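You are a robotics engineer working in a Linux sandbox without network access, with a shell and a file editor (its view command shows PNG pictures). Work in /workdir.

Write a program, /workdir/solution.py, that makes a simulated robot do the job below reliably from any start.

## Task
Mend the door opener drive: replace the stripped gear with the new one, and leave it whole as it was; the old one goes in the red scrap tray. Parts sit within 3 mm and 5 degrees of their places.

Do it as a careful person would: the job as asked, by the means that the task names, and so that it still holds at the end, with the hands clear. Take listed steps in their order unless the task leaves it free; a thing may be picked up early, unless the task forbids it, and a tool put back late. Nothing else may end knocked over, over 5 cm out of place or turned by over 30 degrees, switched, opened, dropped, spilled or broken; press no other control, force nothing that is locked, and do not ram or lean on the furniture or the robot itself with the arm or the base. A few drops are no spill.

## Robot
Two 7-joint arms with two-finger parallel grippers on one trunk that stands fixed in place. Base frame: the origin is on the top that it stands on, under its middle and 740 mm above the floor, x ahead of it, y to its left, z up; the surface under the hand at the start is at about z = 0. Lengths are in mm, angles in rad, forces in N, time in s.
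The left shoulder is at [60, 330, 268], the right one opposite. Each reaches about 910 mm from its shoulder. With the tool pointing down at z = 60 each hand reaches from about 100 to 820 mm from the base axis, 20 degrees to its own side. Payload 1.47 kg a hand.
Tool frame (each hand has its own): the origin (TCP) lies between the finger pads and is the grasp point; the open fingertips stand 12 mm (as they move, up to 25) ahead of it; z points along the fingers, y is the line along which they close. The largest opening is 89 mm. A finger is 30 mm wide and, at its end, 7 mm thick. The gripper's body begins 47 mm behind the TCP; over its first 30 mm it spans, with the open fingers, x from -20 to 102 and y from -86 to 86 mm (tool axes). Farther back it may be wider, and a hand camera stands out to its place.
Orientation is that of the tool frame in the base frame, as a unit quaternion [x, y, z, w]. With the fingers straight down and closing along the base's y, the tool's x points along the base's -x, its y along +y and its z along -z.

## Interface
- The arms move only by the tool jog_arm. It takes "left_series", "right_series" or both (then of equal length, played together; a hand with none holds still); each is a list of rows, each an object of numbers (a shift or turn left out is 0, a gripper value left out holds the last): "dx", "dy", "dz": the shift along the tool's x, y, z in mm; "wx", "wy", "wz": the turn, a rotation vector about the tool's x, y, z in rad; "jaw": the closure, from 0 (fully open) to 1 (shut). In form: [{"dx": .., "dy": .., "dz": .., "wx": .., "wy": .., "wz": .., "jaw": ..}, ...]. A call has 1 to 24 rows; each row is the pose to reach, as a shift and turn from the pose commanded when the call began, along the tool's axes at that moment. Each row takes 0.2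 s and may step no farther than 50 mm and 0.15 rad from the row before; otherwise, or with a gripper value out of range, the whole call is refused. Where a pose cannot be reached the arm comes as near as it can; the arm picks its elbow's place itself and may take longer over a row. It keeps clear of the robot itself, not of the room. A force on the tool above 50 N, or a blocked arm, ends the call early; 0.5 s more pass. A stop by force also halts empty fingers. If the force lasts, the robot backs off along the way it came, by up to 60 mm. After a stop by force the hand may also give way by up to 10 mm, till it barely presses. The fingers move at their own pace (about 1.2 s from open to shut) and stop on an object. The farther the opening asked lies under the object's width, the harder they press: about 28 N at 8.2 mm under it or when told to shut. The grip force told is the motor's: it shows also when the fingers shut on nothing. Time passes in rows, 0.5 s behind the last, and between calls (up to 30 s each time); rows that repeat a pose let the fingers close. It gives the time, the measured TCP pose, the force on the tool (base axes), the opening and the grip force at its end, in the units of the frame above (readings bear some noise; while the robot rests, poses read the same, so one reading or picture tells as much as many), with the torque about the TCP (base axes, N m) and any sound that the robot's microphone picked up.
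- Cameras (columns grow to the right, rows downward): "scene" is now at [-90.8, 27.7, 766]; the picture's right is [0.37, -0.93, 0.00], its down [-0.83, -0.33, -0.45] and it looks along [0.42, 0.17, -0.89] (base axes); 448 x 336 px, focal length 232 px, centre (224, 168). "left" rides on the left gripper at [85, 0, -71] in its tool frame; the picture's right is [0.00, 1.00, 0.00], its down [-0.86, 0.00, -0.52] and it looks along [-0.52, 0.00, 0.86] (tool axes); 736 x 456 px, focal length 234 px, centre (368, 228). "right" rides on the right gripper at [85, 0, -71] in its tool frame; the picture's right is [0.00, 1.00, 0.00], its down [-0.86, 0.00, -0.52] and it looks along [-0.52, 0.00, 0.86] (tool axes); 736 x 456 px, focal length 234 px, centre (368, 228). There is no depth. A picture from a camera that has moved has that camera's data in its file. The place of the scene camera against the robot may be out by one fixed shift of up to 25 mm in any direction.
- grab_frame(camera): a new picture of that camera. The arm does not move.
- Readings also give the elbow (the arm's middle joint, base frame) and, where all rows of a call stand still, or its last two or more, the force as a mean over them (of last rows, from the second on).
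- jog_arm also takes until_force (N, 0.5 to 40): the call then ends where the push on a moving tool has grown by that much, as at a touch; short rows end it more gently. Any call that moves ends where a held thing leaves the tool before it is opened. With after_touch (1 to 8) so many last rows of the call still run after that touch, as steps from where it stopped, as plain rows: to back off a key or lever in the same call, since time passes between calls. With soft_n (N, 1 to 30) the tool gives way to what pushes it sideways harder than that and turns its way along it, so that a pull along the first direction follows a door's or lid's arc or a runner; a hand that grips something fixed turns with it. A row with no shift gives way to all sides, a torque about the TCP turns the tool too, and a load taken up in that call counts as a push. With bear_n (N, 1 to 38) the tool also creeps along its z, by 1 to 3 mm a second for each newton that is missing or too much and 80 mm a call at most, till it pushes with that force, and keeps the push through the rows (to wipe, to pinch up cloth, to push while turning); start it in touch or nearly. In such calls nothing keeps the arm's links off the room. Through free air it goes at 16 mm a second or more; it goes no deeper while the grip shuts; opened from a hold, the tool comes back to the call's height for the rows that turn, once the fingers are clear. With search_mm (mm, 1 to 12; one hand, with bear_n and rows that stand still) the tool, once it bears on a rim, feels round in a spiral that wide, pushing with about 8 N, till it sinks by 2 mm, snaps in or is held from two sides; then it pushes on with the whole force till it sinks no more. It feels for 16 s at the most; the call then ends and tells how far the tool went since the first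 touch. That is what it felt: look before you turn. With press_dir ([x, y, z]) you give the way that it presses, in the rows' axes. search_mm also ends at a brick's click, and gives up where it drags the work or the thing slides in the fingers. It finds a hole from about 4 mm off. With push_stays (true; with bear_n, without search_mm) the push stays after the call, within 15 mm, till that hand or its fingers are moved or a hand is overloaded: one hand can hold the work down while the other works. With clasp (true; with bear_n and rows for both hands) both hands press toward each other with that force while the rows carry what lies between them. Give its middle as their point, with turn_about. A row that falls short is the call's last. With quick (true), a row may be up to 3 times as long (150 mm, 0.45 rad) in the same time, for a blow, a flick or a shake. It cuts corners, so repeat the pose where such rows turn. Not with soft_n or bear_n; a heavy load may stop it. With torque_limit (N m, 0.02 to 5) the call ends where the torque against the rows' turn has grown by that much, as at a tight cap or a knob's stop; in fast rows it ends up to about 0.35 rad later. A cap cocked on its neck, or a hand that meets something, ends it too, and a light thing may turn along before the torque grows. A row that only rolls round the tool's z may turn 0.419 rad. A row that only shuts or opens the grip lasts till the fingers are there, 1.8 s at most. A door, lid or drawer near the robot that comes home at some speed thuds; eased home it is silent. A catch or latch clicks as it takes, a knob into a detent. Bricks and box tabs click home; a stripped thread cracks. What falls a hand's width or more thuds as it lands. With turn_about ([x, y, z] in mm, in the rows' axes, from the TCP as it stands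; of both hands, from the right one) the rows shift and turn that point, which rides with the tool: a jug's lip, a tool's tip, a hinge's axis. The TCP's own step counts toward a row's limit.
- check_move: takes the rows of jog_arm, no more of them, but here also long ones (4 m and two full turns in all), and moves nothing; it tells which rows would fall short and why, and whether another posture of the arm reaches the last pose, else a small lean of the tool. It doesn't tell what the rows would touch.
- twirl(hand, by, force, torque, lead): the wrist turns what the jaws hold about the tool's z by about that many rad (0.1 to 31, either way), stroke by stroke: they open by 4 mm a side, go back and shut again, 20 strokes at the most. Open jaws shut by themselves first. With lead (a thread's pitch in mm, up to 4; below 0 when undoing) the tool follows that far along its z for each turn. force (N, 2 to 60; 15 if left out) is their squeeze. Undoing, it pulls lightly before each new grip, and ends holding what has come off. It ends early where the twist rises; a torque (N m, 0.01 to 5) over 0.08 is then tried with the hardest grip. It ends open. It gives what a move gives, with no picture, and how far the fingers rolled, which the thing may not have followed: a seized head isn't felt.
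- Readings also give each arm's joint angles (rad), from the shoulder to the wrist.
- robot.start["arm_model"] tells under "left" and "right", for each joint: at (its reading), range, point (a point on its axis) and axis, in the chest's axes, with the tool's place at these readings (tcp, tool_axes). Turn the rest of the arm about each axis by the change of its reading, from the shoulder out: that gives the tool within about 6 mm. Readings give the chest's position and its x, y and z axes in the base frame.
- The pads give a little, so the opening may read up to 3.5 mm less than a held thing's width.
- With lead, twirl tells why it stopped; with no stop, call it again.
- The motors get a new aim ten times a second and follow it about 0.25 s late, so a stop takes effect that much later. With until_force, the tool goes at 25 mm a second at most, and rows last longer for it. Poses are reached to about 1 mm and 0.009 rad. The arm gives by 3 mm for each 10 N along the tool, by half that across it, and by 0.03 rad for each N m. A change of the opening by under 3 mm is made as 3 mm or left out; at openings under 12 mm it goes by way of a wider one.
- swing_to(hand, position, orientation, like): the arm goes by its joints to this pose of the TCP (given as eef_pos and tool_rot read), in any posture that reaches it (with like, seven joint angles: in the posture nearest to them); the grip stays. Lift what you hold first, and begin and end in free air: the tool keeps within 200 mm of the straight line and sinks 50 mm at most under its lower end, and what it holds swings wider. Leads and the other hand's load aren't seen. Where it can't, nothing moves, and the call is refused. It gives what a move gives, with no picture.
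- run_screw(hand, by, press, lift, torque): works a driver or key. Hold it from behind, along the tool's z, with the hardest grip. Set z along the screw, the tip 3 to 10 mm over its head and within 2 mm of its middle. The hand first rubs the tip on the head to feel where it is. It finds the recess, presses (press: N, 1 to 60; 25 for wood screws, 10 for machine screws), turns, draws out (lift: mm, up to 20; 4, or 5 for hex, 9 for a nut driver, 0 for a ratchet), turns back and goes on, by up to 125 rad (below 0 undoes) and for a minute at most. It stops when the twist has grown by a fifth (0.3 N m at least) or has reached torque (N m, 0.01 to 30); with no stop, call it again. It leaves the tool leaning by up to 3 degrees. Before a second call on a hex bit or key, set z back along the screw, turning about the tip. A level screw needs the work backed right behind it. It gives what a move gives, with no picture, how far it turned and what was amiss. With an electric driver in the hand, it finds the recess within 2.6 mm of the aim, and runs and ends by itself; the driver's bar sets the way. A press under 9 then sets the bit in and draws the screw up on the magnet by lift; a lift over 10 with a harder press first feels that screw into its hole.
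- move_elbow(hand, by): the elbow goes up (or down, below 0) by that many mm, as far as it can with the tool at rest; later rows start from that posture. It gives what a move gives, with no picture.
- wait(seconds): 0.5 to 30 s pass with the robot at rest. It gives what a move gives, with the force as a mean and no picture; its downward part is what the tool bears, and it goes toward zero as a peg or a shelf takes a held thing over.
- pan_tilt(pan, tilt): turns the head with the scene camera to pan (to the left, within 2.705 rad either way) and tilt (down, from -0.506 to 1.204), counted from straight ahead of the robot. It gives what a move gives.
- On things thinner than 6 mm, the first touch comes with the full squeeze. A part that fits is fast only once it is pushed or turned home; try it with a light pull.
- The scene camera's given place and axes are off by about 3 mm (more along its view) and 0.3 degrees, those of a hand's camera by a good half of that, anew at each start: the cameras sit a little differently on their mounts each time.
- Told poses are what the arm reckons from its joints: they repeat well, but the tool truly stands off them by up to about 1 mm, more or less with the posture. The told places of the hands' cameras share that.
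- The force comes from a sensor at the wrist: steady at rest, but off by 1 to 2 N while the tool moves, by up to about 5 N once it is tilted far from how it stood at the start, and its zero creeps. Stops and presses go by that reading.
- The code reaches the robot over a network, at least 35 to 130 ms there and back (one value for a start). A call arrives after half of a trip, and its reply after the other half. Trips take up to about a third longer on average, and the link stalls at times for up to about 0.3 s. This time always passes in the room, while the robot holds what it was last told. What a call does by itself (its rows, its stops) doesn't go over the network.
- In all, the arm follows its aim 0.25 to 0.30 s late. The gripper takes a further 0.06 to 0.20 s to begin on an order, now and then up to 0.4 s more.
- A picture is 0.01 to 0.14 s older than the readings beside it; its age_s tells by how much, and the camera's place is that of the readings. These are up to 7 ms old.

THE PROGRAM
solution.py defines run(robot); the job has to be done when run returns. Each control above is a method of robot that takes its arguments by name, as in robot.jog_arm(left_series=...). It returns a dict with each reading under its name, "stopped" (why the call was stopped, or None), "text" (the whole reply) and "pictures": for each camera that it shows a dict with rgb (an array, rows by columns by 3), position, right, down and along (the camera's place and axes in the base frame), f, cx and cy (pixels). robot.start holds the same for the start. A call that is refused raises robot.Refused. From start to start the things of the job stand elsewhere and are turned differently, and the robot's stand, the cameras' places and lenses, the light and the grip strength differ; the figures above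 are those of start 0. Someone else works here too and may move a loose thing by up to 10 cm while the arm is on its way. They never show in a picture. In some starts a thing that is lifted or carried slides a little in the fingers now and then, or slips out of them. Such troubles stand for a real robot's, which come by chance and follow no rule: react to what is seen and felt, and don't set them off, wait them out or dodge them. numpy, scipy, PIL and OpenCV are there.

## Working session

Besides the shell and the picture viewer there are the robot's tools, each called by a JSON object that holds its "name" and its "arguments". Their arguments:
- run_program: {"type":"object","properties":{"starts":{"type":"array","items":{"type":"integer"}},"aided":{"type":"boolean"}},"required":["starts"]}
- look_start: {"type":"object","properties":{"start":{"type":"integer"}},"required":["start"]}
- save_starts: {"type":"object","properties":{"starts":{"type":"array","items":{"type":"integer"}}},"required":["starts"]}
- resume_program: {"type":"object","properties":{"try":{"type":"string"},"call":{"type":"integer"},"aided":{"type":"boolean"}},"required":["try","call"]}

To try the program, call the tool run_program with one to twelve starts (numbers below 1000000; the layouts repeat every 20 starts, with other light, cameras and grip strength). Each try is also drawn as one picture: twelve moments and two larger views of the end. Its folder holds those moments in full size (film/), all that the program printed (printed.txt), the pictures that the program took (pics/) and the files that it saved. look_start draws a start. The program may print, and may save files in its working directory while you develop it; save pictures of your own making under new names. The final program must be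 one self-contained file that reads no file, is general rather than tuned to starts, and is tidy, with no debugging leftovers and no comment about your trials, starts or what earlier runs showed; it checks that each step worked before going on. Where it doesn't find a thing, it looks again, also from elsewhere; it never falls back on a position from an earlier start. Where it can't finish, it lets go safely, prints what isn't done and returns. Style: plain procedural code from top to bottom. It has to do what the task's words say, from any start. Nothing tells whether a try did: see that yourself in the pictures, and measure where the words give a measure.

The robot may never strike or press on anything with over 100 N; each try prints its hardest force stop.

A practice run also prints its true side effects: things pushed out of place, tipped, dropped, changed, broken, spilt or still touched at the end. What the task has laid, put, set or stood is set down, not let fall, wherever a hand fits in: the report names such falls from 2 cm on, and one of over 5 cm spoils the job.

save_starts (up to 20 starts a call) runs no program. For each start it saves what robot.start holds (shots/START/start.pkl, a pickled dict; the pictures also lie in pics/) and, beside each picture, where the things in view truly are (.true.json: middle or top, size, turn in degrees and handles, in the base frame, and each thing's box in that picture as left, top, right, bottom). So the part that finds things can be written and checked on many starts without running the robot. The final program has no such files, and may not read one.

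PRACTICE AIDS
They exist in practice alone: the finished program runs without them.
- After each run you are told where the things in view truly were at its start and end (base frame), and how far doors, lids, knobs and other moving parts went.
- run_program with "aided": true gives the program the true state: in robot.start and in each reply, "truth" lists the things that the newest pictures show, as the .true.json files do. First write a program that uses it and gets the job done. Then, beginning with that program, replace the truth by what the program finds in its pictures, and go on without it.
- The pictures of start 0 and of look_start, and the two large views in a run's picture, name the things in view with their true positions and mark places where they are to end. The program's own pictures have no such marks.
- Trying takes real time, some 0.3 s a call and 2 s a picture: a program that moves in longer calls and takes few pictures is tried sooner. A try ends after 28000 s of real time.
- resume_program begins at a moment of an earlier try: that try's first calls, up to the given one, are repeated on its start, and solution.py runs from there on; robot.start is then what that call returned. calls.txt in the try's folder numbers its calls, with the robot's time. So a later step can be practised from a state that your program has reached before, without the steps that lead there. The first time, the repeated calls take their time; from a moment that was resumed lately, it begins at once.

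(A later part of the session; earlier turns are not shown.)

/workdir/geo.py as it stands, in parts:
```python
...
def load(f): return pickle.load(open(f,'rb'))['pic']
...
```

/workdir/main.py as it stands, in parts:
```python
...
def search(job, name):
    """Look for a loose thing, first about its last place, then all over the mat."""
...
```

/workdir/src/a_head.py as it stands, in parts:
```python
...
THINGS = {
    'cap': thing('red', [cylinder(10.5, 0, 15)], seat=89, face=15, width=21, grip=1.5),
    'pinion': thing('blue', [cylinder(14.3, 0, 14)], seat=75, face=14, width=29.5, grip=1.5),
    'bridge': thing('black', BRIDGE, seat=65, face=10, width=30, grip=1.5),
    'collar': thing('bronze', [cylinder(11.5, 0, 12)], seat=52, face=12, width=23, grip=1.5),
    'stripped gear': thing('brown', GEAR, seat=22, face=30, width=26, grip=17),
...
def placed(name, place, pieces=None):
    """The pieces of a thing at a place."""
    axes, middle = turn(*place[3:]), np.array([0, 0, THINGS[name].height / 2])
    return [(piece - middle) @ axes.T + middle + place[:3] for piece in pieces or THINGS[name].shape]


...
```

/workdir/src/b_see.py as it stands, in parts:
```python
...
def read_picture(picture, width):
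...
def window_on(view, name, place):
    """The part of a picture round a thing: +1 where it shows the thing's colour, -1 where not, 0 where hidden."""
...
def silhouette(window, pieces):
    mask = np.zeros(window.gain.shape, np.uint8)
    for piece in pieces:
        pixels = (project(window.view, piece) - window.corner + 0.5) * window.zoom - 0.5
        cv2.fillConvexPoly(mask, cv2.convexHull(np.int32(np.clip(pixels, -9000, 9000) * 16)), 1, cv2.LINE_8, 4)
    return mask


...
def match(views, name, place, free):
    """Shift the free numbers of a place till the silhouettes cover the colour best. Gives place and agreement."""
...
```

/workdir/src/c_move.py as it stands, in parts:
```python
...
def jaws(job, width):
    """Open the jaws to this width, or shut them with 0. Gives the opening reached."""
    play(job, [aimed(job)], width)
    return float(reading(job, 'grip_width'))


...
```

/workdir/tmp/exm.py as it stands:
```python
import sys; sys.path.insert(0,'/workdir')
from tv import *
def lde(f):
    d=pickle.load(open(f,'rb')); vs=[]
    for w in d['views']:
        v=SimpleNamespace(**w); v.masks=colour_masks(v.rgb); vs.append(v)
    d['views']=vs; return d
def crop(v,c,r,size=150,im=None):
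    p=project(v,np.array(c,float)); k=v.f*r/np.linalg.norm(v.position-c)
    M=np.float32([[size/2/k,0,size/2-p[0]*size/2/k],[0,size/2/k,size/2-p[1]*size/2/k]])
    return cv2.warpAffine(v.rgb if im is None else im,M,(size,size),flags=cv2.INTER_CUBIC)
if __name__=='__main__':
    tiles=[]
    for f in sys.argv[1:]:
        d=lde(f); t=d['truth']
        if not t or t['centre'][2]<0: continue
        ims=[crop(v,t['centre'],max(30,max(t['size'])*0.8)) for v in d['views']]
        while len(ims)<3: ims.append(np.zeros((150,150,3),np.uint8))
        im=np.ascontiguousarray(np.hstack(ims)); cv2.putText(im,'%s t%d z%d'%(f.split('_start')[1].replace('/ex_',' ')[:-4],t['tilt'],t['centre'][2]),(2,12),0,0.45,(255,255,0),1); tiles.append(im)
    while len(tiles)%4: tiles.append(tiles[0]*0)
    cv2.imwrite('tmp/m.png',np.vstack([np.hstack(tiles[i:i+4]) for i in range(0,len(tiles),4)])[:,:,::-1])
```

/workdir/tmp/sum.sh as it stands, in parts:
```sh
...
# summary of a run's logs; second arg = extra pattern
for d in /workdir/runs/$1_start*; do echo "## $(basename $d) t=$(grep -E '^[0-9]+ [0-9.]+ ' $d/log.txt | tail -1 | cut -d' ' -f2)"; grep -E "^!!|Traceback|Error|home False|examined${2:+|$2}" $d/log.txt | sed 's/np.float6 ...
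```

View /workdir/runs/025_start81/film.png

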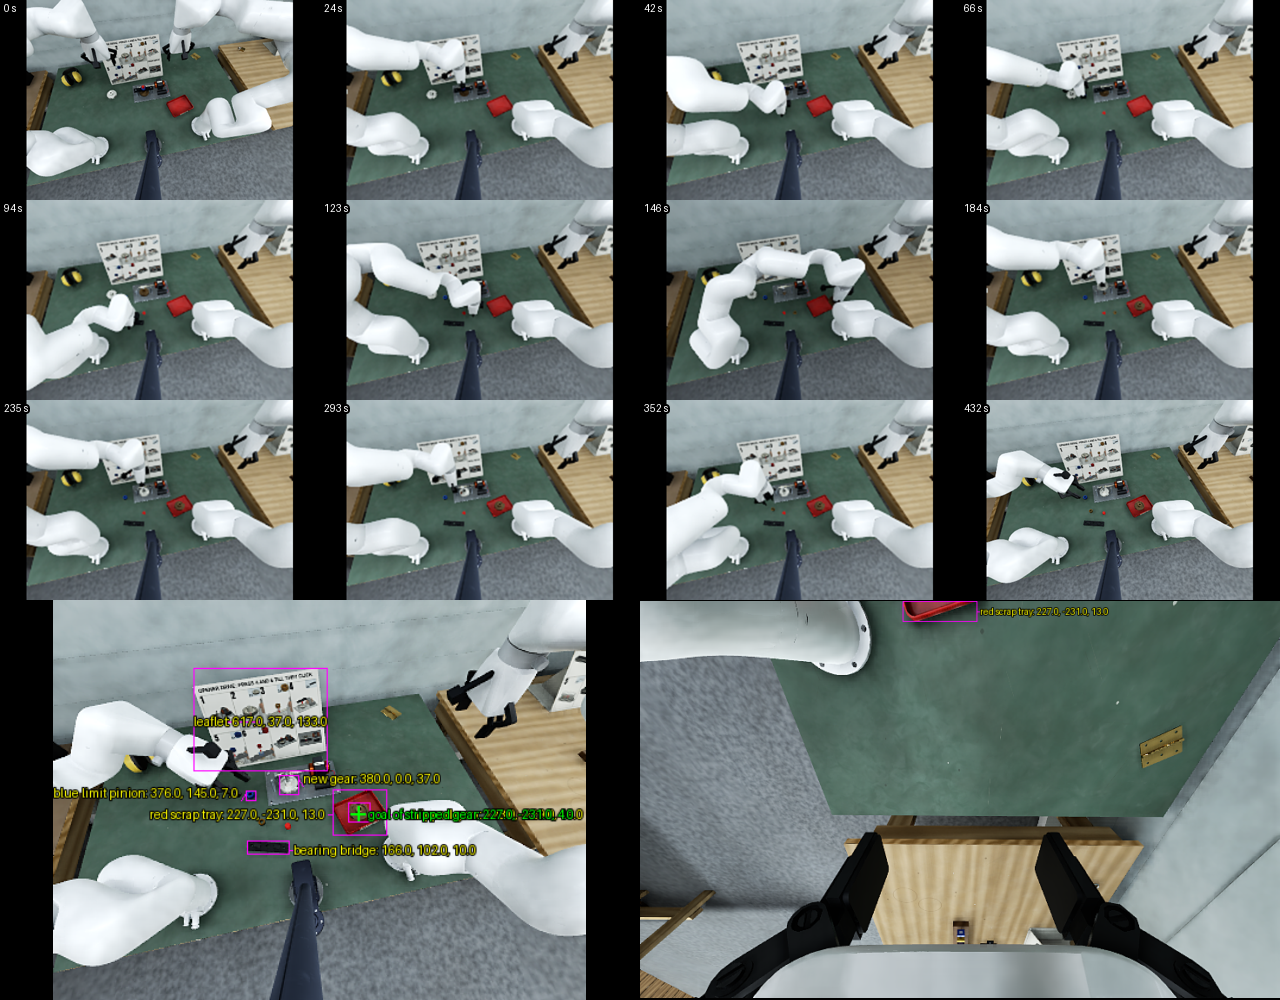

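```bash
cd /workdir; f(){ sed 's/np.float64//g; s/array//g' | tr -s ' ' | cut -c1-190; }; sed -n '151,182p;213,223p;234,240p;268,290p' runs/025_start81/log.txt | f
```

```text
133 223.9 pick_up l [208.7 -53.3 55.2] F [ 0.2 -0.1 0. ] w 41.2 
134 225.7 lower<grasp<pick_up l [208. -53.4 32.5] F [ 0.2 -0.1 0.2] w 41.2 
135 227.2 lower<grasp<pick_up l [208.3 -52.9 27. ] F [ 0. -0.1 0.3] w 41.2 
136 228.6 jaws<grasp<pick_up l [208.3 -52.8 27. ] F [ 0. -0.1 0.4] w 22.8 
137 PIC look_for<pick_up 
138 232.6 rise<pick_up l [208.5 -53.8 152.4] F [ 0.4 -0.1 -0.3] w 22.8 
 offset [-2.5 0. 21. ]
139 235.0 travel<put_on_shaft l [380.5 1.5 152.1] F [ 0.1 -0.3 -0.2] w 22.8 
140 236.6 lower<put_on_shaft l [380.2 1.5 131.3] F [ 0.3 -0.1 -0.1] w 22.8 
141 238.0 lower<put_on_shaft l [380.2 1.5 130. ] F [-0.2 -0.2 0.6] w 22.8 TOUCH 
142 246.5 put_on_shaft l [380.1 3.1 123.5] F [0.4 0. 0.3] w 22.8 stopped in row 3 (left hand): it sank and bears again, or is held from two sides; the commanded pose is now the measured one 
143 247.6 lower<put_on_shaft l [380.1 3.1 123.5] F [ 0.5 -0.1 0.2] w 22.8 TOUCH 
144 259.1 put_on_shaft l [377.1 13.5 76.3] F [0. 0.4 0.9] w 22.8 stopped in row 3 (left hand): it sank and bears again, or is held from two sides; the commanded pose is now the measured one 
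145 260.5 jaws<let_go<put_on_shaft l [377.3 13.6 76.4] F [ 0.2 -0.2 0. ] w 40.8 
146 261.9 rise<press_home l [376.9 13.4 138.2] F [ 0.3 -0.2 0.2] w 40.8 
147 262.7 rise<travel<press_home l [377.6 13.7 152.1] F [ 0. -0.1 -0.1] w 40.8 
148 263.7 travel<press_home l [380.5 -0.9 152.1] F [ 0. -0.3 -0.2] w 40.8 
149 265.1 press_home l [380.5 -0.8 137.4] F [ 0.2 -0.1 0. ] w 16.8 
150 265.9 jaws<press_home l [380.5 -0.8 137.5] F [ 0.2 -0.1 -0.2] w 16.8 
151 268.5 lower<press_home l [380.6 -1. 97.4] F [0.2 0. 0.3] w 16.8 
152 270.7 lower<press_home l [380.8 -1. 83.5] F [ 0.1 -0.2 0.1] w 16.8 
153 271.6 press_home l [380.5 -1.3 86.1] F [ 0.1 -0.2 0.2] w 16.8 
154 273.0 rise<press_home l [380.7 -0.9 152.5] F [ 0.3 -0.3 -0.2] w 16.8 
 home False
155 274.2 travel<take_off_shaft l [380.8 -0.9 152.3] F [ 0.2 -0.1 -0.1] w 40.8 
156 278.2 lower<grasp<take_off_shaft l [380.9 -1. 84.5] F [ 0. -0.3 0.2] w 40.8 
157 279.7 lower<grasp<take_off_shaft l [381. -1. 78.5] F [0.1 0. 0.1] w 40.8 
158 281.3 jaws<grasp<take_off_shaft l [380.5 -1. 78.5] F [-1.5 0. 0.6] w 12.8 
159 282.7 jaws<grasp<take_off_shaft l [380.5 -1. 78.4] F [ 0.1 -0.1 0.2] w 40.4 
!! Setback the jaws missed the collar
160 283.8 jaws<recover l [380.3 -0.9 78.2] F [ 0.1 -0.1 0. ] w 48.4 
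161 285.2 rise<recover l [380.7 -1.2 151.6] F [ 0.1 0. -0.3] w 48.4 
 spot [270. 119.3 29. -90. -25. ] slant -27.2179097910132
192 326.7 travel<set_down<put_on_mat l [366.1 32.3 152.1] F [ 0.4 -0.1 -0.9] w 22.8 
193 332.1 travel<set_down<put_on_mat l [280.7 109.6 152.6] F [ 0.2 -0.2 -0.4] w 22.8 
194 333.3 travel<set_down<put_on_mat l [269.9 119.6 152.4] F [ 0.2 0. -0.5] w 22.8 
195 334.8 travel<set_down<put_on_mat l [270.5 118.8 152.1] F [-0.2 -0.2 -0.3] w 22.8 
196 340.2 lower<set_down<put_on_mat l [270.1 119.3 58.7] F [ 0. -0.2 -0.2] w 22.8 
197 341.8 lower<set_down<put_on_mat l [270.5 119.3 39.4] F [ 0. -0.3 -0.2] w 22.8 
198 344.0 lower<set_down<put_on_mat l [270.6 119.3 29.1] F [-0.1 -0.3 0.8] w 22.8 TOUCH 
199 345.2 jaws<let_go<set_down l [270.6 119.4 29. ] F [ 0. -0.1 0.1] w 40.4 
200 347.3 rise<set_down<put_on_mat l [269.8 119.9 152. ] F [0.2 0. 0.1] w 40.4 
201 PIC look_for<look_again 
209 358.7 pick_up l [270.9 98.5 63.7] F [0. 0. 0.] w 40.4 
210 360.5 lower<grasp<pick_up l [270.2 98.8 42.2] F [-0.1 -0.2 0. ] w 40.4 
211 362.0 lower<grasp<pick_up l [270.9 98.4 36.1] F [ 0. -0.1 0.1] w 40.4 
212 363.8 jaws<grasp<pick_up l [271.1 98.2 36.5] F [0.1 0.2 1.9] w 0.0 
213 365.2 jaws<grasp<pick_up l [270.8 98.5 36.2] F [ 0.1 -0.2 -0.1] w 40.8 
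!! Setback the jaws missed the collar
214 366.6 jaws<recover l [270.8 98.5 36.2] F [ 0. -0.1 0. ] w 48.8 
242 408.1 pick_up l [263.5 122.5 56.2] F [-0.3 -0.2 0.2] w 40.8 
243 409.9 lower<grasp<pick_up l [263.9 122.7 34.3] F [-0.4 -0.4 0.1] w 40.8 
244 411.3 lower<grasp<pick_up l [263.7 122.6 28.6] F [-0.2 -0.4 0.4] w 40.8 
245 412.8 jaws<grasp<pick_up l [263.7 122.6 28.5] F [-0.2 -0.2 0.3] w 22.8 
246 416.6 rise<pick_up l [263.1 122.6 151.8] F [-0.1 -0.2 -0.5] w 22.8 
 offset [-8.1 0. 18.1]
247 check left hand would fall short: row 18, 19, 20, 21, 22, 23, 24 (row 18: joint 2, 7 at its end (1 is at the shoulder); short by 1.0 mm and 0.07 rad; another posture 
248 check left hand would fall short: row 16, 17, 18, 19, 20, 21, 22, 23, 24 (row 16: joint 2, 7 at its end (1 is at the shoulder); short by 3.0 mm and 0.087 rad; another
249 check left hand would fall short: row 13, 14, 15, 16, 17, 18, 19, 20, 21, 22, 23, 24 (row 13: joint 2, 7 at its end (1 is at the shoulder); short by 2.0 mm and 0.052 
250 check left hand would fall short: row 13, 14, 15, 16, 17, 18, 19, 20, 21, 22, 23, 24 (row 13: joint 2, 7 at its end (1 is at the shoulder); short by 3.0 mm and 0.175 
251 check left hand would fall short: row 13, 14, 15, 16, 17, 18, 19, 20, 21, 22, 23, 24 (row 13: joint 2, 7 at its end (1 is at the shoulder); short by 3.0 mm and 0.192 
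252 check left hand would fall short: row 13, 14, 15, 16, 17, 18, 19, 20, 21, 22, 23, 24 (row 13: joint 2, 7 at its end (1 is at the shoulder); short by 3.0 mm and 0.297 
253 check left hand would fall short: row 13, 14, 15, 16, 17, 18, 19, 20, 21, 22, 23, 24 (row 13: joint 2, 7 at its end (1 is at the shoulder); short by 4.0 mm and 0.297 
254 check left hand would fall short: row 13, 14, 15, 16, 17, 18, 19, 20, 21, 22, 23, 24 (row 13: joint 2, 7 at its end (1 is at the shoulder); short by 3.0 mm and 0.419 
255 check left hand would fall short: row 20, 21, 22, 23, 24 (row 20: joint 2, 7 at its end (1 is at the shoulder); short by 13.0 mm and 0.0 rad; another posture of the a
256 check left hand would fall short: row 13, 14, 15, 16, 17, 18, 19, 20, 21, 22, 23, 24 (row 13: joint 2, 7 at its end (1 is at the shoulder); short by 4.0 mm and 0.401 
257 check left hand would fall short: row 20, 21, 22, 23, 24 (row 20: joint 2, 7 at its end (1 is at the shoulder); short by 22.0 mm and 0.035 rad; another posture of the
258 check left hand would fall short: row 13, 14, 15, 16, 17, 18, 19, 20, 21, 22, 23, 24 (row 13: joint 2, 7 at its end (1 is at the shoulder); short by 5.0 mm and 0.524 
!! Unfinished there is no room on the mat for the collar
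259 check left hand would fall short: row 18, 19, 20, 21, 22, 23, 24 (row 18: joint 2, 7 at its end (1 is at the shoulder); short by 1.0 mm and 0.07 rad; another posture 
260 check left hand would fall short: row 16, 17, 18, 19, 20, 21, 22, 23, 24 (row 16: joint 2, 7 at its end (1 is at the shoulder); short by 3.0 mm and 0.087 rad; another
261 check left hand would fall short: row 13, 14, 15, 16, 17, 18, 19, 20, 21, 22, 23, 24 (row 13: joint 2, 7 at its end (1 is at the shoulder); short by 2.0 mm and 0.052 
262 check left hand would fall short: row 13, 14, 15, 16, 17, 18, 19, 20, 21, 22, 23, 24 (row 13: joint 2, 7 at its end (1 is at the shoulder); short by 3.0 mm and 0.175 
```

```bash
cd /workdir; f(){ sed 's/np.float64//g; s/array//g' | tr -s ' ' | cut -c1-150; }; echo 76; grep -nE "^==|^!!|examined|hold |spot|offset|survey \{|seen cap|seen strip" runs/025_start76/log.txt | f | tail -48; echo 82;  grep -nE "^==|^!!|examined|hold |spot|survey \{|seen bridge" runs/025_start82/log.txt | f | sed -n '1,32p'
```

```text
76
266:!! Setback the cap slipped out of the fingers
283: examined [247.1 -17.8 3. 4.2 -90. ] 0.81
298: examined [246.6 -19.7 3. 65.6 90. ] 0.85
299: hold left (([ 249.7, -12.7, 30.3, -294.4, 40. ]), 21, (-50.0))
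304: seen cap [247.9 -20.4 3. 65.6 90. ]
308: seen cap [247.2 -20.8 3. 65.6 90. ]
312:!! Setback the fingers met something over the cap
332: examined [246.3 -17.6 3. 163. 90. ] 0.79
347: examined [246.3 -17.8 3. 167.4 90. ] 0.77
348: hold left (([ 236.8, -15.6, 28.1, -192.6, 55. ]), 21, (-35.0))
353: seen cap [247.4 -17.4 3. 167.4 90. ]
357: seen cap [247.7 -17.4 3. 167.4 90. ]
361:!! Setback the fingers met something over the cap
380: examined [246.6 -17.5 3. 170.6 90. ] 0.81
395: examined [246.5 -17.7 3. 174.2 90. ] 0.79
398:363 572.9 travel<use_hand<choose_hold l [329.2 520.1 319.9] F [ 0.6 -0.3 -0.3] w 88.8 
400:365 574.5 travel<use_hand<choose_hold r [ 270.1 -480.8 349.7] F [-0.2 -1. 0.4] w 88.8 
401: hold left (([ 238.9, -16.9, 30.3, -185.8, 40. ]), 21, (-50.0))
405: seen cap [248. -17.4 3. 174.2 90. ]
409: seen cap [246.9 -17.3 3. 174.2 90. ]
413:!! Setback the fingers met something over the cap
432: examined [246.9 -17.8 3. 178. 90. ] 0.8
447: examined [246.2 -17.5 3. 342.7 -90. ] 0.8
448: hold left (([ 236.8, -14.6, 28.1, -197.3, 55. ]), 21, (-35.0))
453: seen cap [247.2 -17.3 3. 342.7 -90. ]
457: seen cap [247.8 -17.5 3. 342.7 -90. ]
463: offset [-11.3 0. 19.7]
464: spot [ 213.6 73.2 29. -101.4 -25. ] slant -35.0
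470: spot [300. 238.5 29. -90. -25. ] slant -35.0
478: spot [330. 283.5 29. -90. -25. ] slant -35.0
485: spot [315. 328.5 29. -90. -25. ] slant -35.0
494: spot [360. 238.5 29. -90. -25. ] slant -35.0
501: spot [375. 298.5 29. -90. -25. ] slant -35.0
510: spot [405. 253.5 29. -90. -25. ] slant -35.0
517: spot [ 325.2 -155.4 29. -236.5 -25. ] slant -35.0
526: spot [255. 118.5 29. -90. -25. ] slant -35.0
532: spot [ 363.2 -188.5 29. -191. -25. ] slant -35.0
539: spot [ 317.8 -205. 29. -195.6 -25. ] slant -35.0
546: spot [ 272.5 -191.1 29. -199.2 -25. ] slant -35.0
555:!! Unfinished there is no room on the mat for the cap
556: spot [ 302.8 -175. 29. -195.8 -25. ] slant -35.0
565: spot [ 348.1 -188.9 29. -192.3 -25. ] slant -35.0
572: spot [ 287.5 -221. 29. -198.9 -25. ] slant -35.0
581: spot [ 242.3 -238.4 29. -159. -25. ] slant -35.0
588: spot [ 388.7 -143.5 29. -274. -25. ] slant -35.0
596: spot [ 342.4 -143.3 29. -277.9 -25. ] slant -35.0
603: spot [ 197.8 -269.8 29. -163.8 -25. ] slant -35.0
606:!! Setback the left arm did not get where it was sent: stopped in row 16 (left hand): the force on the tool passed its limit at 64 N (the readings
82
13: survey {'drive': ([279.1, 296. , 0. , -90. , 0. ]), 'tray': ([327.6, -60.9, 0. , 55.7, 0. ]), 'new gear': ([305. , 554.5, 0. , 74.7, 0. ])}
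21:== cap mat
28: spot [270. 475.1 27. -90. 0. ] slant 0.0
39:== pinion mat
46: spot [ 165. 55.1 26.7 -109.1 0. ] slant 0.0
56:== bridge mat
64: spot [210. 534.7 26.4 -90. 0. ] slant 0.0
73: seen bridge [210.1 533.9 0. -89.1 0. ]
74:== collar mat
80: spot [ 165. -35.1 27.1 -114. 0. ] slant 0.0
90:== stripped gear tray
98: spot [328.6 -60.2 46.5 -95.6 0. ] slant 0.0
107:== new gear shaft
108: hold left (([305. , 554.5, 42. , -90.3, 0. ]), 26, (0.0))
141:== collar shaft
142: hold left (([ 164. , -34.9, 26.5, -114. , 0. ]), 23, (0.0))
176:== bridge shaft
177: hold left (([210.1, 533.9, 26.5, -89.1, 0. ]), 30, (0.0))
180: seen bridge [210.2 534.5 0. -90. 0. ]
185:!! Setback the bridge is no longer where it was
203: examined [234.1 475.6 0. 91.8 0. ] 0.88
205: hold left (([234.1, 475.6, 26.5, -88.2, 0. ]), 30, (0.0))
209: seen bridge [233.8 473.3 0. 92. 0. ]
214: seen bridge [233.7 473.7 0. 91.5 0. ]
218:!! Setback the fingers met something over the bridge
236: examined [233.7 475.1 0. 91.7 0. ] 0.9
238: hold left (([233.7, 475.1, 26.5, -88.3, 0. ]), 30, (0.0))
242: seen bridge [234.3 473.7 0. 91.9 0. ]
247: seen bridge [233.7 473.1 0. 91.8 0. ]
251:!! Setback the fingers met something over the bridge
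269: examined [233.7 476.4 0. 91.8 0. ] 0.9
271: hold left (([233.7, 476.4, 26.5, -88.2, 0. ]), 30, (0.0))
```

```bash
cd /workdir; cat mont.py; cat tmp/t5.py; python3 - <<'E'
import pickle,glob,numpy as np
for f in sorted(glob.glob('runs/025_start81/v*.pkl'))[-14:]:
    d=pickle.load(open(f,'rb')); print(f[-8:],d['last']['left_joint angles'],d['last']['left_eef_pos'])
d=pickle.load(open(glob.glob('shots/*/start.pkl')[0],'rb')); print(d['arm_model']['left']['range'])
E
```

```text
import sys
from PIL import Image, ImageDraw
def mont(files, out, cols=2, scale=1.0, crop=None, rot=False):
    ims=[]
    for f in files:
        im=Image.open(f).convert('RGB')
        if crop: im=im.crop(crop)
        if rot: im=im.rotate(180)
        if scale!=1: im=im.resize((int(im.width*scale),int(im.height*scale)),Image.LANCZOS)
        ImageDraw.Draw(im).text((3,3),'/'.join(f.split('/')[-2:]),fill=(255,255,0))
        ims.append(im)
    w=max(i.width for i in ims);h=max(i.height for i in ims)
    rows=(len(ims)+cols-1)//cols
    M=Image.new('RGB',(w*cols,h*rows))
    for i,im in enumerate(ims): M.paste(im,((i%cols)*w,(i//cols)*h))
    M.save(out)
if __name__=='__main__':
    import argparse
    a=argparse.ArgumentParser(); a.add_argument('files',nargs='+'); a.add_argument('-o',default='tmp/m.png'); a.add_argument('-c',type=int,default=2); a.add_argument('-s',type=float,default=1); a.add_argument('--crop'); a.add_argument('-r',action='store_true')
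    x=a.parse_args(); mont(x.files,x.o,x.c,x.s,tuple(map(int,x.crop.split(','))) if x.crop else None,x.r)
import sys; sys.path.insert(0,'/workdir/tmp'); sys.path.insert(0,'/workdir')
from exm import *
rows=[]
for f in sys.argv[1:]:
    d=lde(f); t=d['truth']; r=max(24,max(t['size'])*0.8)
    rows.append(np.hstack([crop(v,t['centre'],r,200) for v in d['views']]+[crop(v,t['centre'],r,200,paint(v)) for v in d['views']]))
cv2.imwrite('tmp/m.png',np.vstack(rows)[:,:,::-1])
v169.pkl [-0.079, 0.066, 0.815, 2.433, -0.073, 0.663, 2.36] [366.4, 50.9, 89.6]
v173.pkl [-0.106, 0.18, 0.88, 2.128, -0.175, 0.904, 0.869] [411.5, 6.0, 152.1]
v177.pkl [-0.077, 0.41, 0.991, 2.166, -0.48, 0.801, -0.349] [366.0, -38.4, 89.8]
v182.pkl [-0.077, -0.188, 0.571, 2.663, 1.646, 0.841, -2.318] [366.9, 30.2, 152.1]
v185.pkl [-0.077, 0.044, 0.579, 2.634, 1.768, 0.749, -2.567] [367.3, 31.2, 94.6]
v201.pkl [-0.01, -0.829, 0.597, 2.906, 1.011, 1.023, 1.449] [269.8, 119.9, 152.0]
v205.pkl [0.044, -0.618, 0.771, 2.681, 0.506, 0.995, 0.948] [268.7, 101.1, 151.9]
v208.pkl [-0.087, -0.323, 1.009, 2.777, 0.501, 0.602, 1.0] [269.8, 97.7, 63.8]
v219.pkl [-0.187, -0.838, 0.864, 2.557, 0.635, 1.274, 1.84] [270.2, 98.5, 202.3]
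v223.pkl [-0.138, -0.756, 0.976, 2.883, 0.796, 0.923, 1.7] [258.3, 157.5, 90.1]
v228.pkl [0.024, -0.304, 0.745, 2.723, 0.333, 0.672, 0.485] [303.5, 112.6, 89.9]
v233.pkl [0.424, -0.257, 0.529, 2.723, 0.209, 0.649, -0.798] [257.9, 67.5, 90.1]
v238.pkl [0.649, -0.304, -0.485, 2.752, 0.841, 1.185, -2.421] [263.4, 122.6, 152.4]
v241.pkl [0.689, 0.106, -0.482, 2.714, 1.112, 1.129, -2.808] [263.4, 122.5, 56.1]
[[-3.05433, 3.05433], [-2.02458, 2.05949], [-3.05433, 3.05433], [-0.05236, 3.15905], [-3.05433, 3.05433], [-1.65806, 3.10669], [-3.05433, 3.05433]]
```

```bash
cd /workdir; f(){ sed 's/np.float64//g; s/array//g' | tr -s ' ' | cut -c1-130; }; sed -n '305,312p;458,477p' runs/025_start76/log.txt | f;  echo; sed -n '210,218p' runs/025_start82/log.txt | f; n=$(sed -n '213p' runs/025_start82/log.txt | cut -d' ' -f1); m=$(sed -n '307p' runs/025_start76/log.txt | cut -d' ' -f1); k=$(sed -n '303p' runs/025_start76/log.txt | cut -d' ' -f1); python3 mont.py runs/025_start82/v$n.png runs/025_start76/v$k.png runs/025_start76/v$m.png runs/025_start81/v137.png -c 2 -s 0.8
```

```text
271 428.2 pick_up l [250.9 -13.6 152.5] F [ 1.6 0.7 -2.2] w 39.1 
272 433.6 lower<pick_up l [250.9 -13.8 58. ] F [ 1.8 0.4 -2.1] w 39.1 
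273 PIC look_for<look_again 
 seen cap [247.2 -20.8 3. 65.6 90. ]
274 434.4 pick_up l [250.2 -14.6 58.4] F [ 1.7 0.6 -2.2] w 39.1 
275 436.3 lower<grasp<pick_up l [251.2 -14.4 42. ] F [ 1.8 0.4 -2.2] w 39.1 TOUCH 
276 437.0 jaws<grasp<pick_up l [251.1 -14.5 42. ] F [ 2. 0.8 -1.9] w 39.1 
!! Setback the fingers met something over the cap
420 661.6 pick_up l [239. -14.4 56.1] F [2.1 1.4 0.3] w 39.1 
421 663.4 lower<grasp<pick_up l [238.2 -15.1 34.4] F [1.8 1.4 0.3] w 39.1 
422 665.0 lower<grasp<pick_up l [238.4 -15.5 30.2] F [2.1 1.4 1.2] w 39.1 TOUCH 
423 670.5 jaws<grasp<pick_up l [238.5 -14.9 31. ] F [2. 1.5 2.9] w 23.9 
424 674.3 rise<pick_up l [239.1 -14.7 151.8] F [ 2.1 1.5 -2.5] w 23.7 
 offset [-11.3 0. 19.7]
 spot [ 213.6 73.2 29. -101.4 -25. ] slant -35.0
426 677.3 travel<set_down<put_on_mat l [238.2 -15. 151.5] F [ 0.6 -0.4 -2.6] w 23.9 
427 681.0 travel<set_down<put_on_mat l [213.5 72.8 151.3] F [ 0.2 0. -2.6] w 23.9 
428 682.4 travel<set_down<put_on_mat l [213.8 72.4 152. ] F [ 1.4 0.5 -4. ] w 23.9 
429 685.3 lower<set_down<put_on_mat l [214.3 72. 115.3] F [ 1.3 -0.6 -0.2] w 23.9 TOUCH 
430 686.9 rise<set_down<put_on_mat l [213.8 73. 150.4] F [ 1.4 0.5 -3.9] w 23.9 
 spot [300. 238.5 29. -90. -25. ] slant -35.0
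432 688.4 travel<set_down<put_on_mat l [213.8 72.6 150.1] F [ 0.1 -0.1 -3.1] w 23.9 
433 690.8 travel<set_down<put_on_mat l [299.9 238.7 150.3] F [ 0.5 -0.3 -2.9] w 23.9 
434 692.1 travel<set_down<put_on_mat l [299.8 238.4 150.7] F [ 1.5 0.7 -3.8] w 23.9 
435 692.9 settle<travel<set_down l [300.3 238.3 151.9] F [ 1.5 0.6 -3.9] w 23.9 
436 698.3 lower<set_down<put_on_mat l [300.3 238.3 58.1] F [ 1.8 0.6 -3.7] w 23.9 
437 699.7 lower<set_down<put_on_mat l [302.1 238.3 50.7] F [ 2.3 0.7 -1.3] w 23.9 TOUCH 
438 702.9 rise<set_down<put_on_mat l [300.1 238.1 151.7] F [ 1.5 0.8 -3.7] w 23.9 

188 310.2 pick_up l [233.7 473.2 151.8] F [-0.1 -0.6 -0.8] w 48.0 
189 315.6 lower<pick_up l [233.4 473. 58.8] F [-0.1 -1. -0.7] w 48.0 
190 316.4 lower<pick_up l [233.7 473.2 54.6] F [ 0. -0.9 -0.6] w 48.0 
191 PIC look_for<look_again 
 seen bridge [233.7 473.7 0. 91.5 0. ]
192 317.3 pick_up l [233.6 474.2 54.6] F [ 0. -0.8 -0.6] w 48.0 
193 319.2 lower<grasp<pick_up l [234. 473.6 38.4] F [-0.1 -0.9 0.8] w 48.0 TOUCH 
194 320.0 jaws<grasp<pick_up l [234.1 473.7 38.5] F [-0.1 -1.1 0.6] w 48.0 
!! Setback the fingers met something over the bridge
```

View /workdir/tmp/m.png

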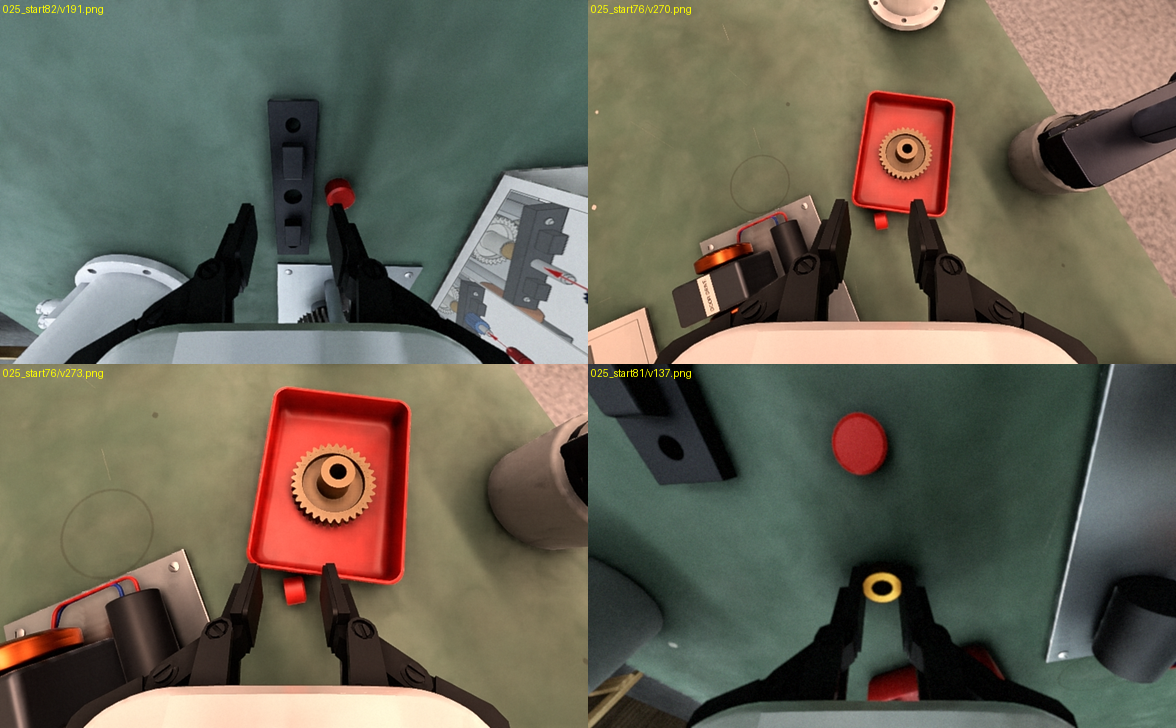

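```bash
cd /workdir
f(){ sed 's/np.float64//g; s/array//g' | tr -s ' ' | cut -c1-110; }; sed -n '478,555p' runs/025_start76/log.txt | grep -E "TOUCH|spot" | f | head -24; python3 - <<'E'
import pickle,glob,numpy as np
for f in sorted(glob.glob('runs/025_start76/v*.pkl'))[-22::2]:
    d=pickle.load(open(f,'rb')); print(f[-8:],d['last']['left_joint angles'],d['last']['left_eef_pos'],d['last']['left_elbow'])
E
ls runs/025_start76/film; head -c 600 runs/025_start76/calls.txt
```

```text
 spot [330. 283.5 29. -90. -25. ] slant -35.0
444 713.6 lower<set_down<put_on_mat l [331.4 283.2 50.7] F [ 1.5 1.1 -1. ] w 23.9 TOUCH 
 spot [315. 328.5 29. -90. -25. ] slant -35.0
453 729.2 lower<set_down<put_on_mat l [317. 328. 50.5] F [ 2.4 0.7 -1.4] w 23.9 TOUCH 
 spot [360. 238.5 29. -90. -25. ] slant -35.0
460 743.6 lower<set_down<put_on_mat l [362.2 238. 50.4] F [ 1.9 0.8 -1.3] w 23.9 TOUCH 
 spot [375. 298.5 29. -90. -25. ] slant -35.0
469 759.1 lower<set_down<put_on_mat l [376.2 299. 50.6] F [ 1.4 1.2 -1.1] w 23.9 TOUCH 
 spot [405. 253.5 29. -90. -25. ] slant -35.0
476 773.0 lower<set_down<put_on_mat l [406.5 253.6 50.6] F [ 1.4 0.8 -1.5] w 23.9 TOUCH 
 spot [ 325.2 -155.4 29. -236.5 -25. ] slant -35.0
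485 792.5 lower<set_down<put_on_mat l [ 324.3 -155.9 50.4] F [-0.8 -0.2 0.1] w 23.9 TOUCH 
 spot [255. 118.5 29. -90. -25. ] slant -35.0
491 805.8 lower<set_down<put_on_mat l [254.5 118.8 130.8] F [ 1. 1.8 -2.5] w 23.9 TOUCH 
 spot [ 363.2 -188.5 29. -191. -25. ] slant -35.0
498 820.5 lower<set_down<put_on_mat l [ 361.4 -189.5 45.2] F [-0.8 -0.6 -1.6] w 23.9 TOUCH 
 spot [ 317.8 -205. 29. -195.6 -25. ] slant -35.0
505 835.1 lower<set_down<put_on_mat l [ 315.6 -206.4 44.3] F [-0.5 -0.9 -1.5] w 23.9 TOUCH 
 spot [ 272.5 -191.1 29. -199.2 -25. ] slant -35.0
514 851.0 lower<set_down<put_on_mat l [ 272.3 -192. 45.6] F [ 0.4 1. -0.1] w 23.9 TOUCH 
v308.pkl [0.105, 0.138, 0.895, 2.379, -0.162, 0.681, 0.824] [290.2, -31.0, 89.7] [128.1, 281.9, 554.0]
v318.pkl [0.148, -1.0, 1.499, 2.836, 0.178, 0.258, 1.286] [237.6, -16.0, 152.3] [-189.9, 313.9, 429.1]
v331.pkl [-0.077, -0.459, 1.049, 2.328, 0.445, 1.1, 2.086] [248.4, -17.6, 201.6] [-42.9, 277.0, 542.2]
v340.pkl [0.096, 0.133, 0.908, 2.382, -0.168, 0.688, 0.908] [288.8, -29.2, 89.9] [126.0, 282.1, 553.9]
v350.pkl [0.211, 0.161, 0.927, 2.363, -0.194, 0.693, -0.454] [239.9, -61.9, 89.9] [126.9, 273.0, 552.0]
v360.pkl [-0.229, -0.353, 1.267, 2.599, 0.522, 0.721, 2.018] [254.2, 26.5, 89.4] [-12.9, 262.1, 547.9]
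v372.pkl [-0.267, -0.684, 1.738, 2.737, -0.115, 0.175, 1.567] [240.7, -17.4, 58.8] [-112.1, 229.0, 488.9]
v386.pkl [0.028, -0.223, 1.012, 2.616, 0.307, 0.668, 2.255] [249.9, 25.3, 90.3] [21.0, 287.1, 560.0]
v396.pkl [0.396, 0.14, 0.747, 2.354, -0.154, 0.695, -0.415] [240.7, -63.7, 90.4] [119.0, 267.1, 553.1]
v406.pkl [0.267, 0.08, 0.716, 2.414, -0.084, 0.667, 1.014] [291.8, -19.9, 89.6] [112.0, 279.9, 557.1]
v416.pkl [0.176, -0.934, 1.417, 2.897, -0.03, 0.141, 1.372] [237.6, -14.6, 151.8] [-176.0, 318.8, 448.8]
00_0s.png
01_43s.png
02_81s.png
03_112s.png
04_161s.png
05_225s.png
06_312s.png
07_434s.png
08_605s.png
09_712s.png
10_833s.png
11_960s.png
1 1.0 s jog_arm
2 3.4 s swing_to
3 4.4 s jog_arm
4 9.4 s swing_to
5 10.1 s jog_arm
6 10.2 s grab_frame
7 12.2 s jog_arm
8 12.3 s grab_frame
9 14.4 s jog_arm
10 14.5 s grab_frame
11 17.3 s jog_arm
12 17.4 s grab_frame
13 21.1 s jog_arm
14 21.1 s grab_frame
15 21.9 s jog_arm
16 22.0 s grab_frame
17 22.8 s jog_arm
18 23.8 s jog_arm
19 23.8 s grab_frame
20 25.2 s jog_arm
21 27.4 s jog_arm
22 28.7 s jog_arm
23 30.1 s jog_arm
24 32.3 s jog_arm
25 33.5 s jog_arm
26 33.8 s check_move
27 35.7 s jog_arm
28 36.5 s jog_arm
29 37.3 s jog_arm
30 42.6 s jog_arm
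31 44.2 s jog_arm
32 46.3 s jog_arm
33 47.5 s j
```

View /workdir/runs/025_start76/film.png

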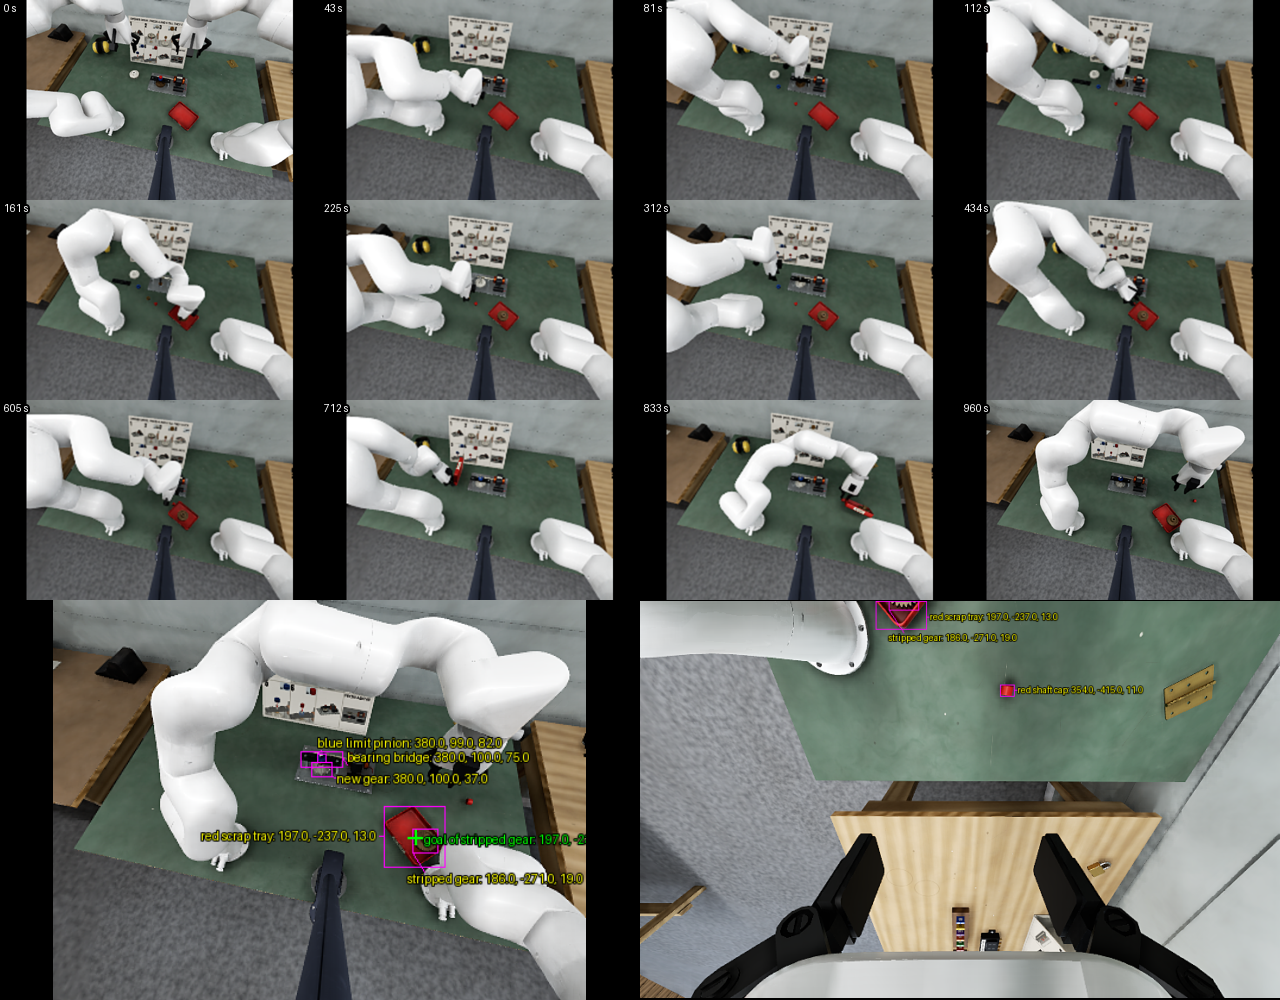

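```bash
cd /workdir
cat > tmp/s1.py <<'E'
import glob,re,collections,numpy as np
W=collections.defaultdict(list); G=collections.defaultdict(list); S=collections.defaultdict(list)
for f in sorted(glob.glob('runs/01[689]_*/log.txt')+glob.glob('runs/02[05]_*/log.txt')):
    L=open(f).read().split('\n'); name=None; pre=None
    def F(l): m=re.search(r'F \[(.*?)\] w (\S+)',l); return np.array(m.group(1).split(),float),float(m.group(2))
    def P(l): return np.array(re.search(r' [lr] \[(.*?)\]',l).group(1).split(),float)
    for i,l in enumerate(L):
        if l.startswith('=='): name=' '.join(l.split()[1:-1])
        if ' lower<pick_up' in l: pre=F(l)[0]
        if ' jaws<grasp' in l and 'jaws<grasp' not in L[i-1] and 'jaws<grasp' not in L[i+1]: W[name].append(F(l)[1])
        if ' rise<pick_up' in l: G[name].append(round(pre[2]-F(l)[0][2],1))
        if 'travel<put_on_shaft' in l: a=P(l); n=0
        if re.search(r' put_on_shaft [lr]',l): n+=1
        if 'let_go<put_on_shaft' in l: S[name].append((round(float(np.linalg.norm((P(l)-a)[:2])),1),n))
for k in W: print(k,'width',np.percentile(W[k],[0,2,50,98,100]).round(1),'weight',np.percentile(G[k] or [0],[0,5,50,95,100]).round(1))
for k in S: print(k,len(S[k]),'shift',np.percentile([s[0] for s in S[k]],[50,80,95,100]).round(1),'searches',collections.Counter(s[1] for s in S[k]).most_common())
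E
python3 tmp/s1.py
cat > tmp/s2.py <<'E'
import sys,glob,re,pickle,collections,numpy as np,cv2
sys.path.insert(0,'/workdir'); import main as M
from scipy.spatial.transform import Rotation as R
TN={'cap': 'red shaft cap', 'pinion': 'blue limit pinion', 'bridge': 'bearing bridge', 'collar': 'bronze thrust collar', 'new gear': 'new gear'}
E=collections.defaultdict(list)
for f in sorted(glob.glob('runs/018_*/log.txt')+glob.glob('runs/020_*/log.txt')):
    L=open(f).read().split('\n'); d=f[:-7]; b=None; last=None
    for l in L:
        if l.startswith('=='): name=' '.join(l.split()[1:-1])
        m=re.match(r'(\d+) PIC (measure_drive|look_for<pick_up)',l)
        if not m: continue
        p=pickle.load(open(d+'v%03d.pkl'%int(m.group(1)),'rb')); T={x['name']:x for x in p['truth'] or []}
        nm='cap' if 'measure' in l else name
        if TN.get(nm) not in T or p['hand']!='left': continue
        t=T[TN[nm]]; ax=R.from_quat(p['last']['left_tool_rot']).as_matrix()
        v=M.read_picture(p['pic'],p['last']['left_grip_width'])
        yaw=np.degrees(np.arctan2(-ax[0,1],ax[1,1]))
        pl=np.array([*t['centre'][:2],89 if 'measure' in l else 0,yaw,0.])
        s,fit=M.match([v],nm,pl,[0,1]); e=(s-pl)[:3]@ax[:,0]
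        if 'measure' in l: b=e
        elif b is not None and t['tilt']==0: E[nm].append((round(e-b,1),round(fit,2),d[5:-1]))
for k in E:
    e=np.array([x[0] for x in E[k]]); print(k,len(e),'mean %.1f sd %.1f'%(e.mean(),e.std()),np.sort(e)[[0,1,2,-3,-2,-1]],'fit min',sorted(x[1] for x in E[k])[:3])
E
python3 tmp/s2.py
```

```text
cap width [20.4 20.4 20.8 37.4 39.1] weight [-0.2 -0.1  0.2  0.6  2.7]
pinion width [28.5 29.  29.6 29.7 29.7] weight [-0.3 -0.3  0.3  0.5  0.7]
bridge width [29.9 29.9 30.  48.1 48.4] weight [0.3 0.3 0.6 0.9 1. ]
collar width [22.  22.6 22.8 22.9 22.9] weight [0.  0.1 0.4 0.8 1. ]
stripped gear width [25.1 25.7 26.  26.1 26.1] weight [0.7 0.7 1.  1.3 1.3]
new gear width [25.1 25.1 25.5 26.  26.1] weight [-0.1  0.2  0.7  1.   1.2]
cap 39 shift [0.9 1.6 2.3 2.4] searches [(1, 25), (0, 14)]
new gear 39 shift [0.9 2.6 4.1 4.5] searches [(1, 27), (0, 11), (2, 1)]
collar 38 shift [ 2.4  4.2  5.6 12.5] searches [(1, 34), (0, 2), (3, 1), (2, 1)]
bridge 36 shift [1.5 2.7 4.  7.9] searches [(1, 32), (0, 2), (2, 2)]
pinion 36 shift [ 1.   1.7  3.6 10.3] searches [(1, 27), (0, 9)]
new gear 24 mean -0.1 sd 1.3 [-3.3 -2.8 -1.7  1.3  1.7  2.5] fit min [np.float64(0.72), np.float64(0.74), np.float64(0.75)]
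collar 22 mean -2.4 sd 1.4 [-4.9 -4.8 -4.3 -0.6 -0.6  0. ] fit min [np.float64(0.78), np.float64(0.82), np.float64(0.84)]
bridge 22 mean -1.2 sd 1.1 [-2.7 -2.6 -2.2  0.5  0.6  1.3] fit min [np.float64(0.91), np.float64(0.92), np.float64(0.92)]
pinion 22 mean -0.3 sd 0.8 [-1.5 -1.4 -1.3  1.   1.   1.2] fit min [np.float64(0.89), np.float64(0.9), np.float64(0.91)]
cap 22 mean 0.6 sd 0.9 [-1.4 -0.9 -0.6  2.   2.1  2.4] fit min [np.float64(0.6), np.float64(0.76), np.float64(0.87)]
```

```bash
cd /workdir; cat > tmp/s3.py <<'E'
import sys,glob,re,pickle,collections,numpy as np,cv2
sys.path.insert(0,'/workdir'); import main as M
from scipy.optimize import minimize
from scipy.spatial.transform import Rotation as R
TN={'cap': 'red shaft cap', 'pinion': 'blue limit pinion', 'bridge': 'bearing bridge', 'collar': 'bronze thrust collar', 'new gear': 'new gear'}
def match2(view,name,place,w):
    place=np.array(place,float); win=M.window_on(view,name,place)
    tops=[p[p[:,2]==p[:,2].max()] for p in M.THINGS[name].shape]
    miss=np.minimum(win.gain,0)
    def f(v):
        place[:2]=v
        a=M.silhouette(win,M.placed(name,place))>0; t=M.silhouette(win,M.placed(name,place,tops))>0
        return -(win.gain[a].sum()-w*miss[a&~t].sum())/win.zoom**2
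    v=place[:2].copy()
    for size in (4.,1.):
        v=minimize(f,v,method='Nelder-Mead',options={'initial_simplex':v+np.vstack([np.zeros(2),size*np.eye(2)]),'xatol':0.1,'fatol':1e9}).x
    place[:2]=v; return place
E=collections.defaultdict(list)
for f in sorted(glob.glob('runs/018_*/log.txt')+glob.glob('runs/020_*/log.txt')):
    L=open(f).read().split('\n'); d=f[:-7]; b=None; last=None
    for l in L:
        if l.startswith('=='): name=' '.join(l.split()[1:-1])
        m=re.match(r'(\d+) PIC (measure_drive|look_for<pick_up)',l)
        if not m: continue
        p=pickle.load(open(d+'v%03d.pkl'%int(m.group(1)),'rb')); T={x['name']:x for x in p['truth'] or []}
        nm='cap' if 'measure' in l else name
        if TN.get(nm) not in T or p['hand']!='left': continue
        t=T[TN[nm]]; ax=R.from_quat(p['last']['left_tool_rot']).as_matrix()
        v=M.read_picture(p['pic'],p['last']['left_grip_width'])
        yaw=np.degrees(np.arctan2(-ax[0,1],ax[1,1]))
        pl=np.array([*t['centre'][:2],89 if 'measure' in l else 0,yaw,0.])
        e=np.array([(match2(v,nm,pl,w)-pl)[:3]@ax[:,0] for w in (0,0.7,0.9,1)])
        if 'measure' in l: b=e
        elif b is not None and t['tilt']==0: E[nm].append(e-b[0]); E[nm+' (b2)'].append(e-b)
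np.set_printoptions(precision=1,suppress=True)
for k in E:
    e=np.array(E[k]); print(k,len(e),'mean',e.mean(0),'sd',e.std(0),'max',abs(e).max(0))
E
python3 tmp/s3.py
```

```text
new gear 24 mean [-0.1  1.2  1.6  1.8] sd [1.3 1.2 1.3 1.4] max [3.3 3.5 4.8 5.2]
new gear (b2) 24 mean [-0.1  1.1  1.6  1.8] sd [1.3 1.2 1.3 1.4] max [3.3 3.5 4.8 5.4]
collar 22 mean [-2.4 -1.4 -1.4 -1.3] sd [1.4 1.1 1.1 1.1] max [4.9 3.9 3.8 3.8]
collar (b2) 22 mean [-2.4 -1.5 -1.4 -1.3] sd [1.4 1.1 1.1 1.1] max [4.9 3.9 3.8 3.7]
bridge 22 mean [-1.2 -0.8 -0.4 -0.2] sd [1.1 1.  0.9 1.1] max [2.7 2.6 1.8 2.6]
bridge (b2) 22 mean [-1.2 -0.8 -0.5 -0.2] sd [1.1 1.  0.9 1.1] max [2.7 2.5 2.1 2.7]
pinion 22 mean [-0.3  0.2  0.4  0.5] sd [0.8 0.9 1.  1.1] max [1.5 2.3 2.7 2.9]
pinion (b2) 22 mean [-0.3  0.1  0.3  0.5] sd [0.8 0.9 1.  1. ] max [1.5 2.1 2.3 2.5]
cap 22 mean [0.6 1.4 1.6 1.6] sd [0.9 1.1 1.1 1.2] max [2.4 2.9 3.2 3.4]
cap (b2) 22 mean [0.6 1.3 1.5 1.6] sd [0.9 1.1 1.1 1.1] max [2.4 2.7 2.8 3. ]
```

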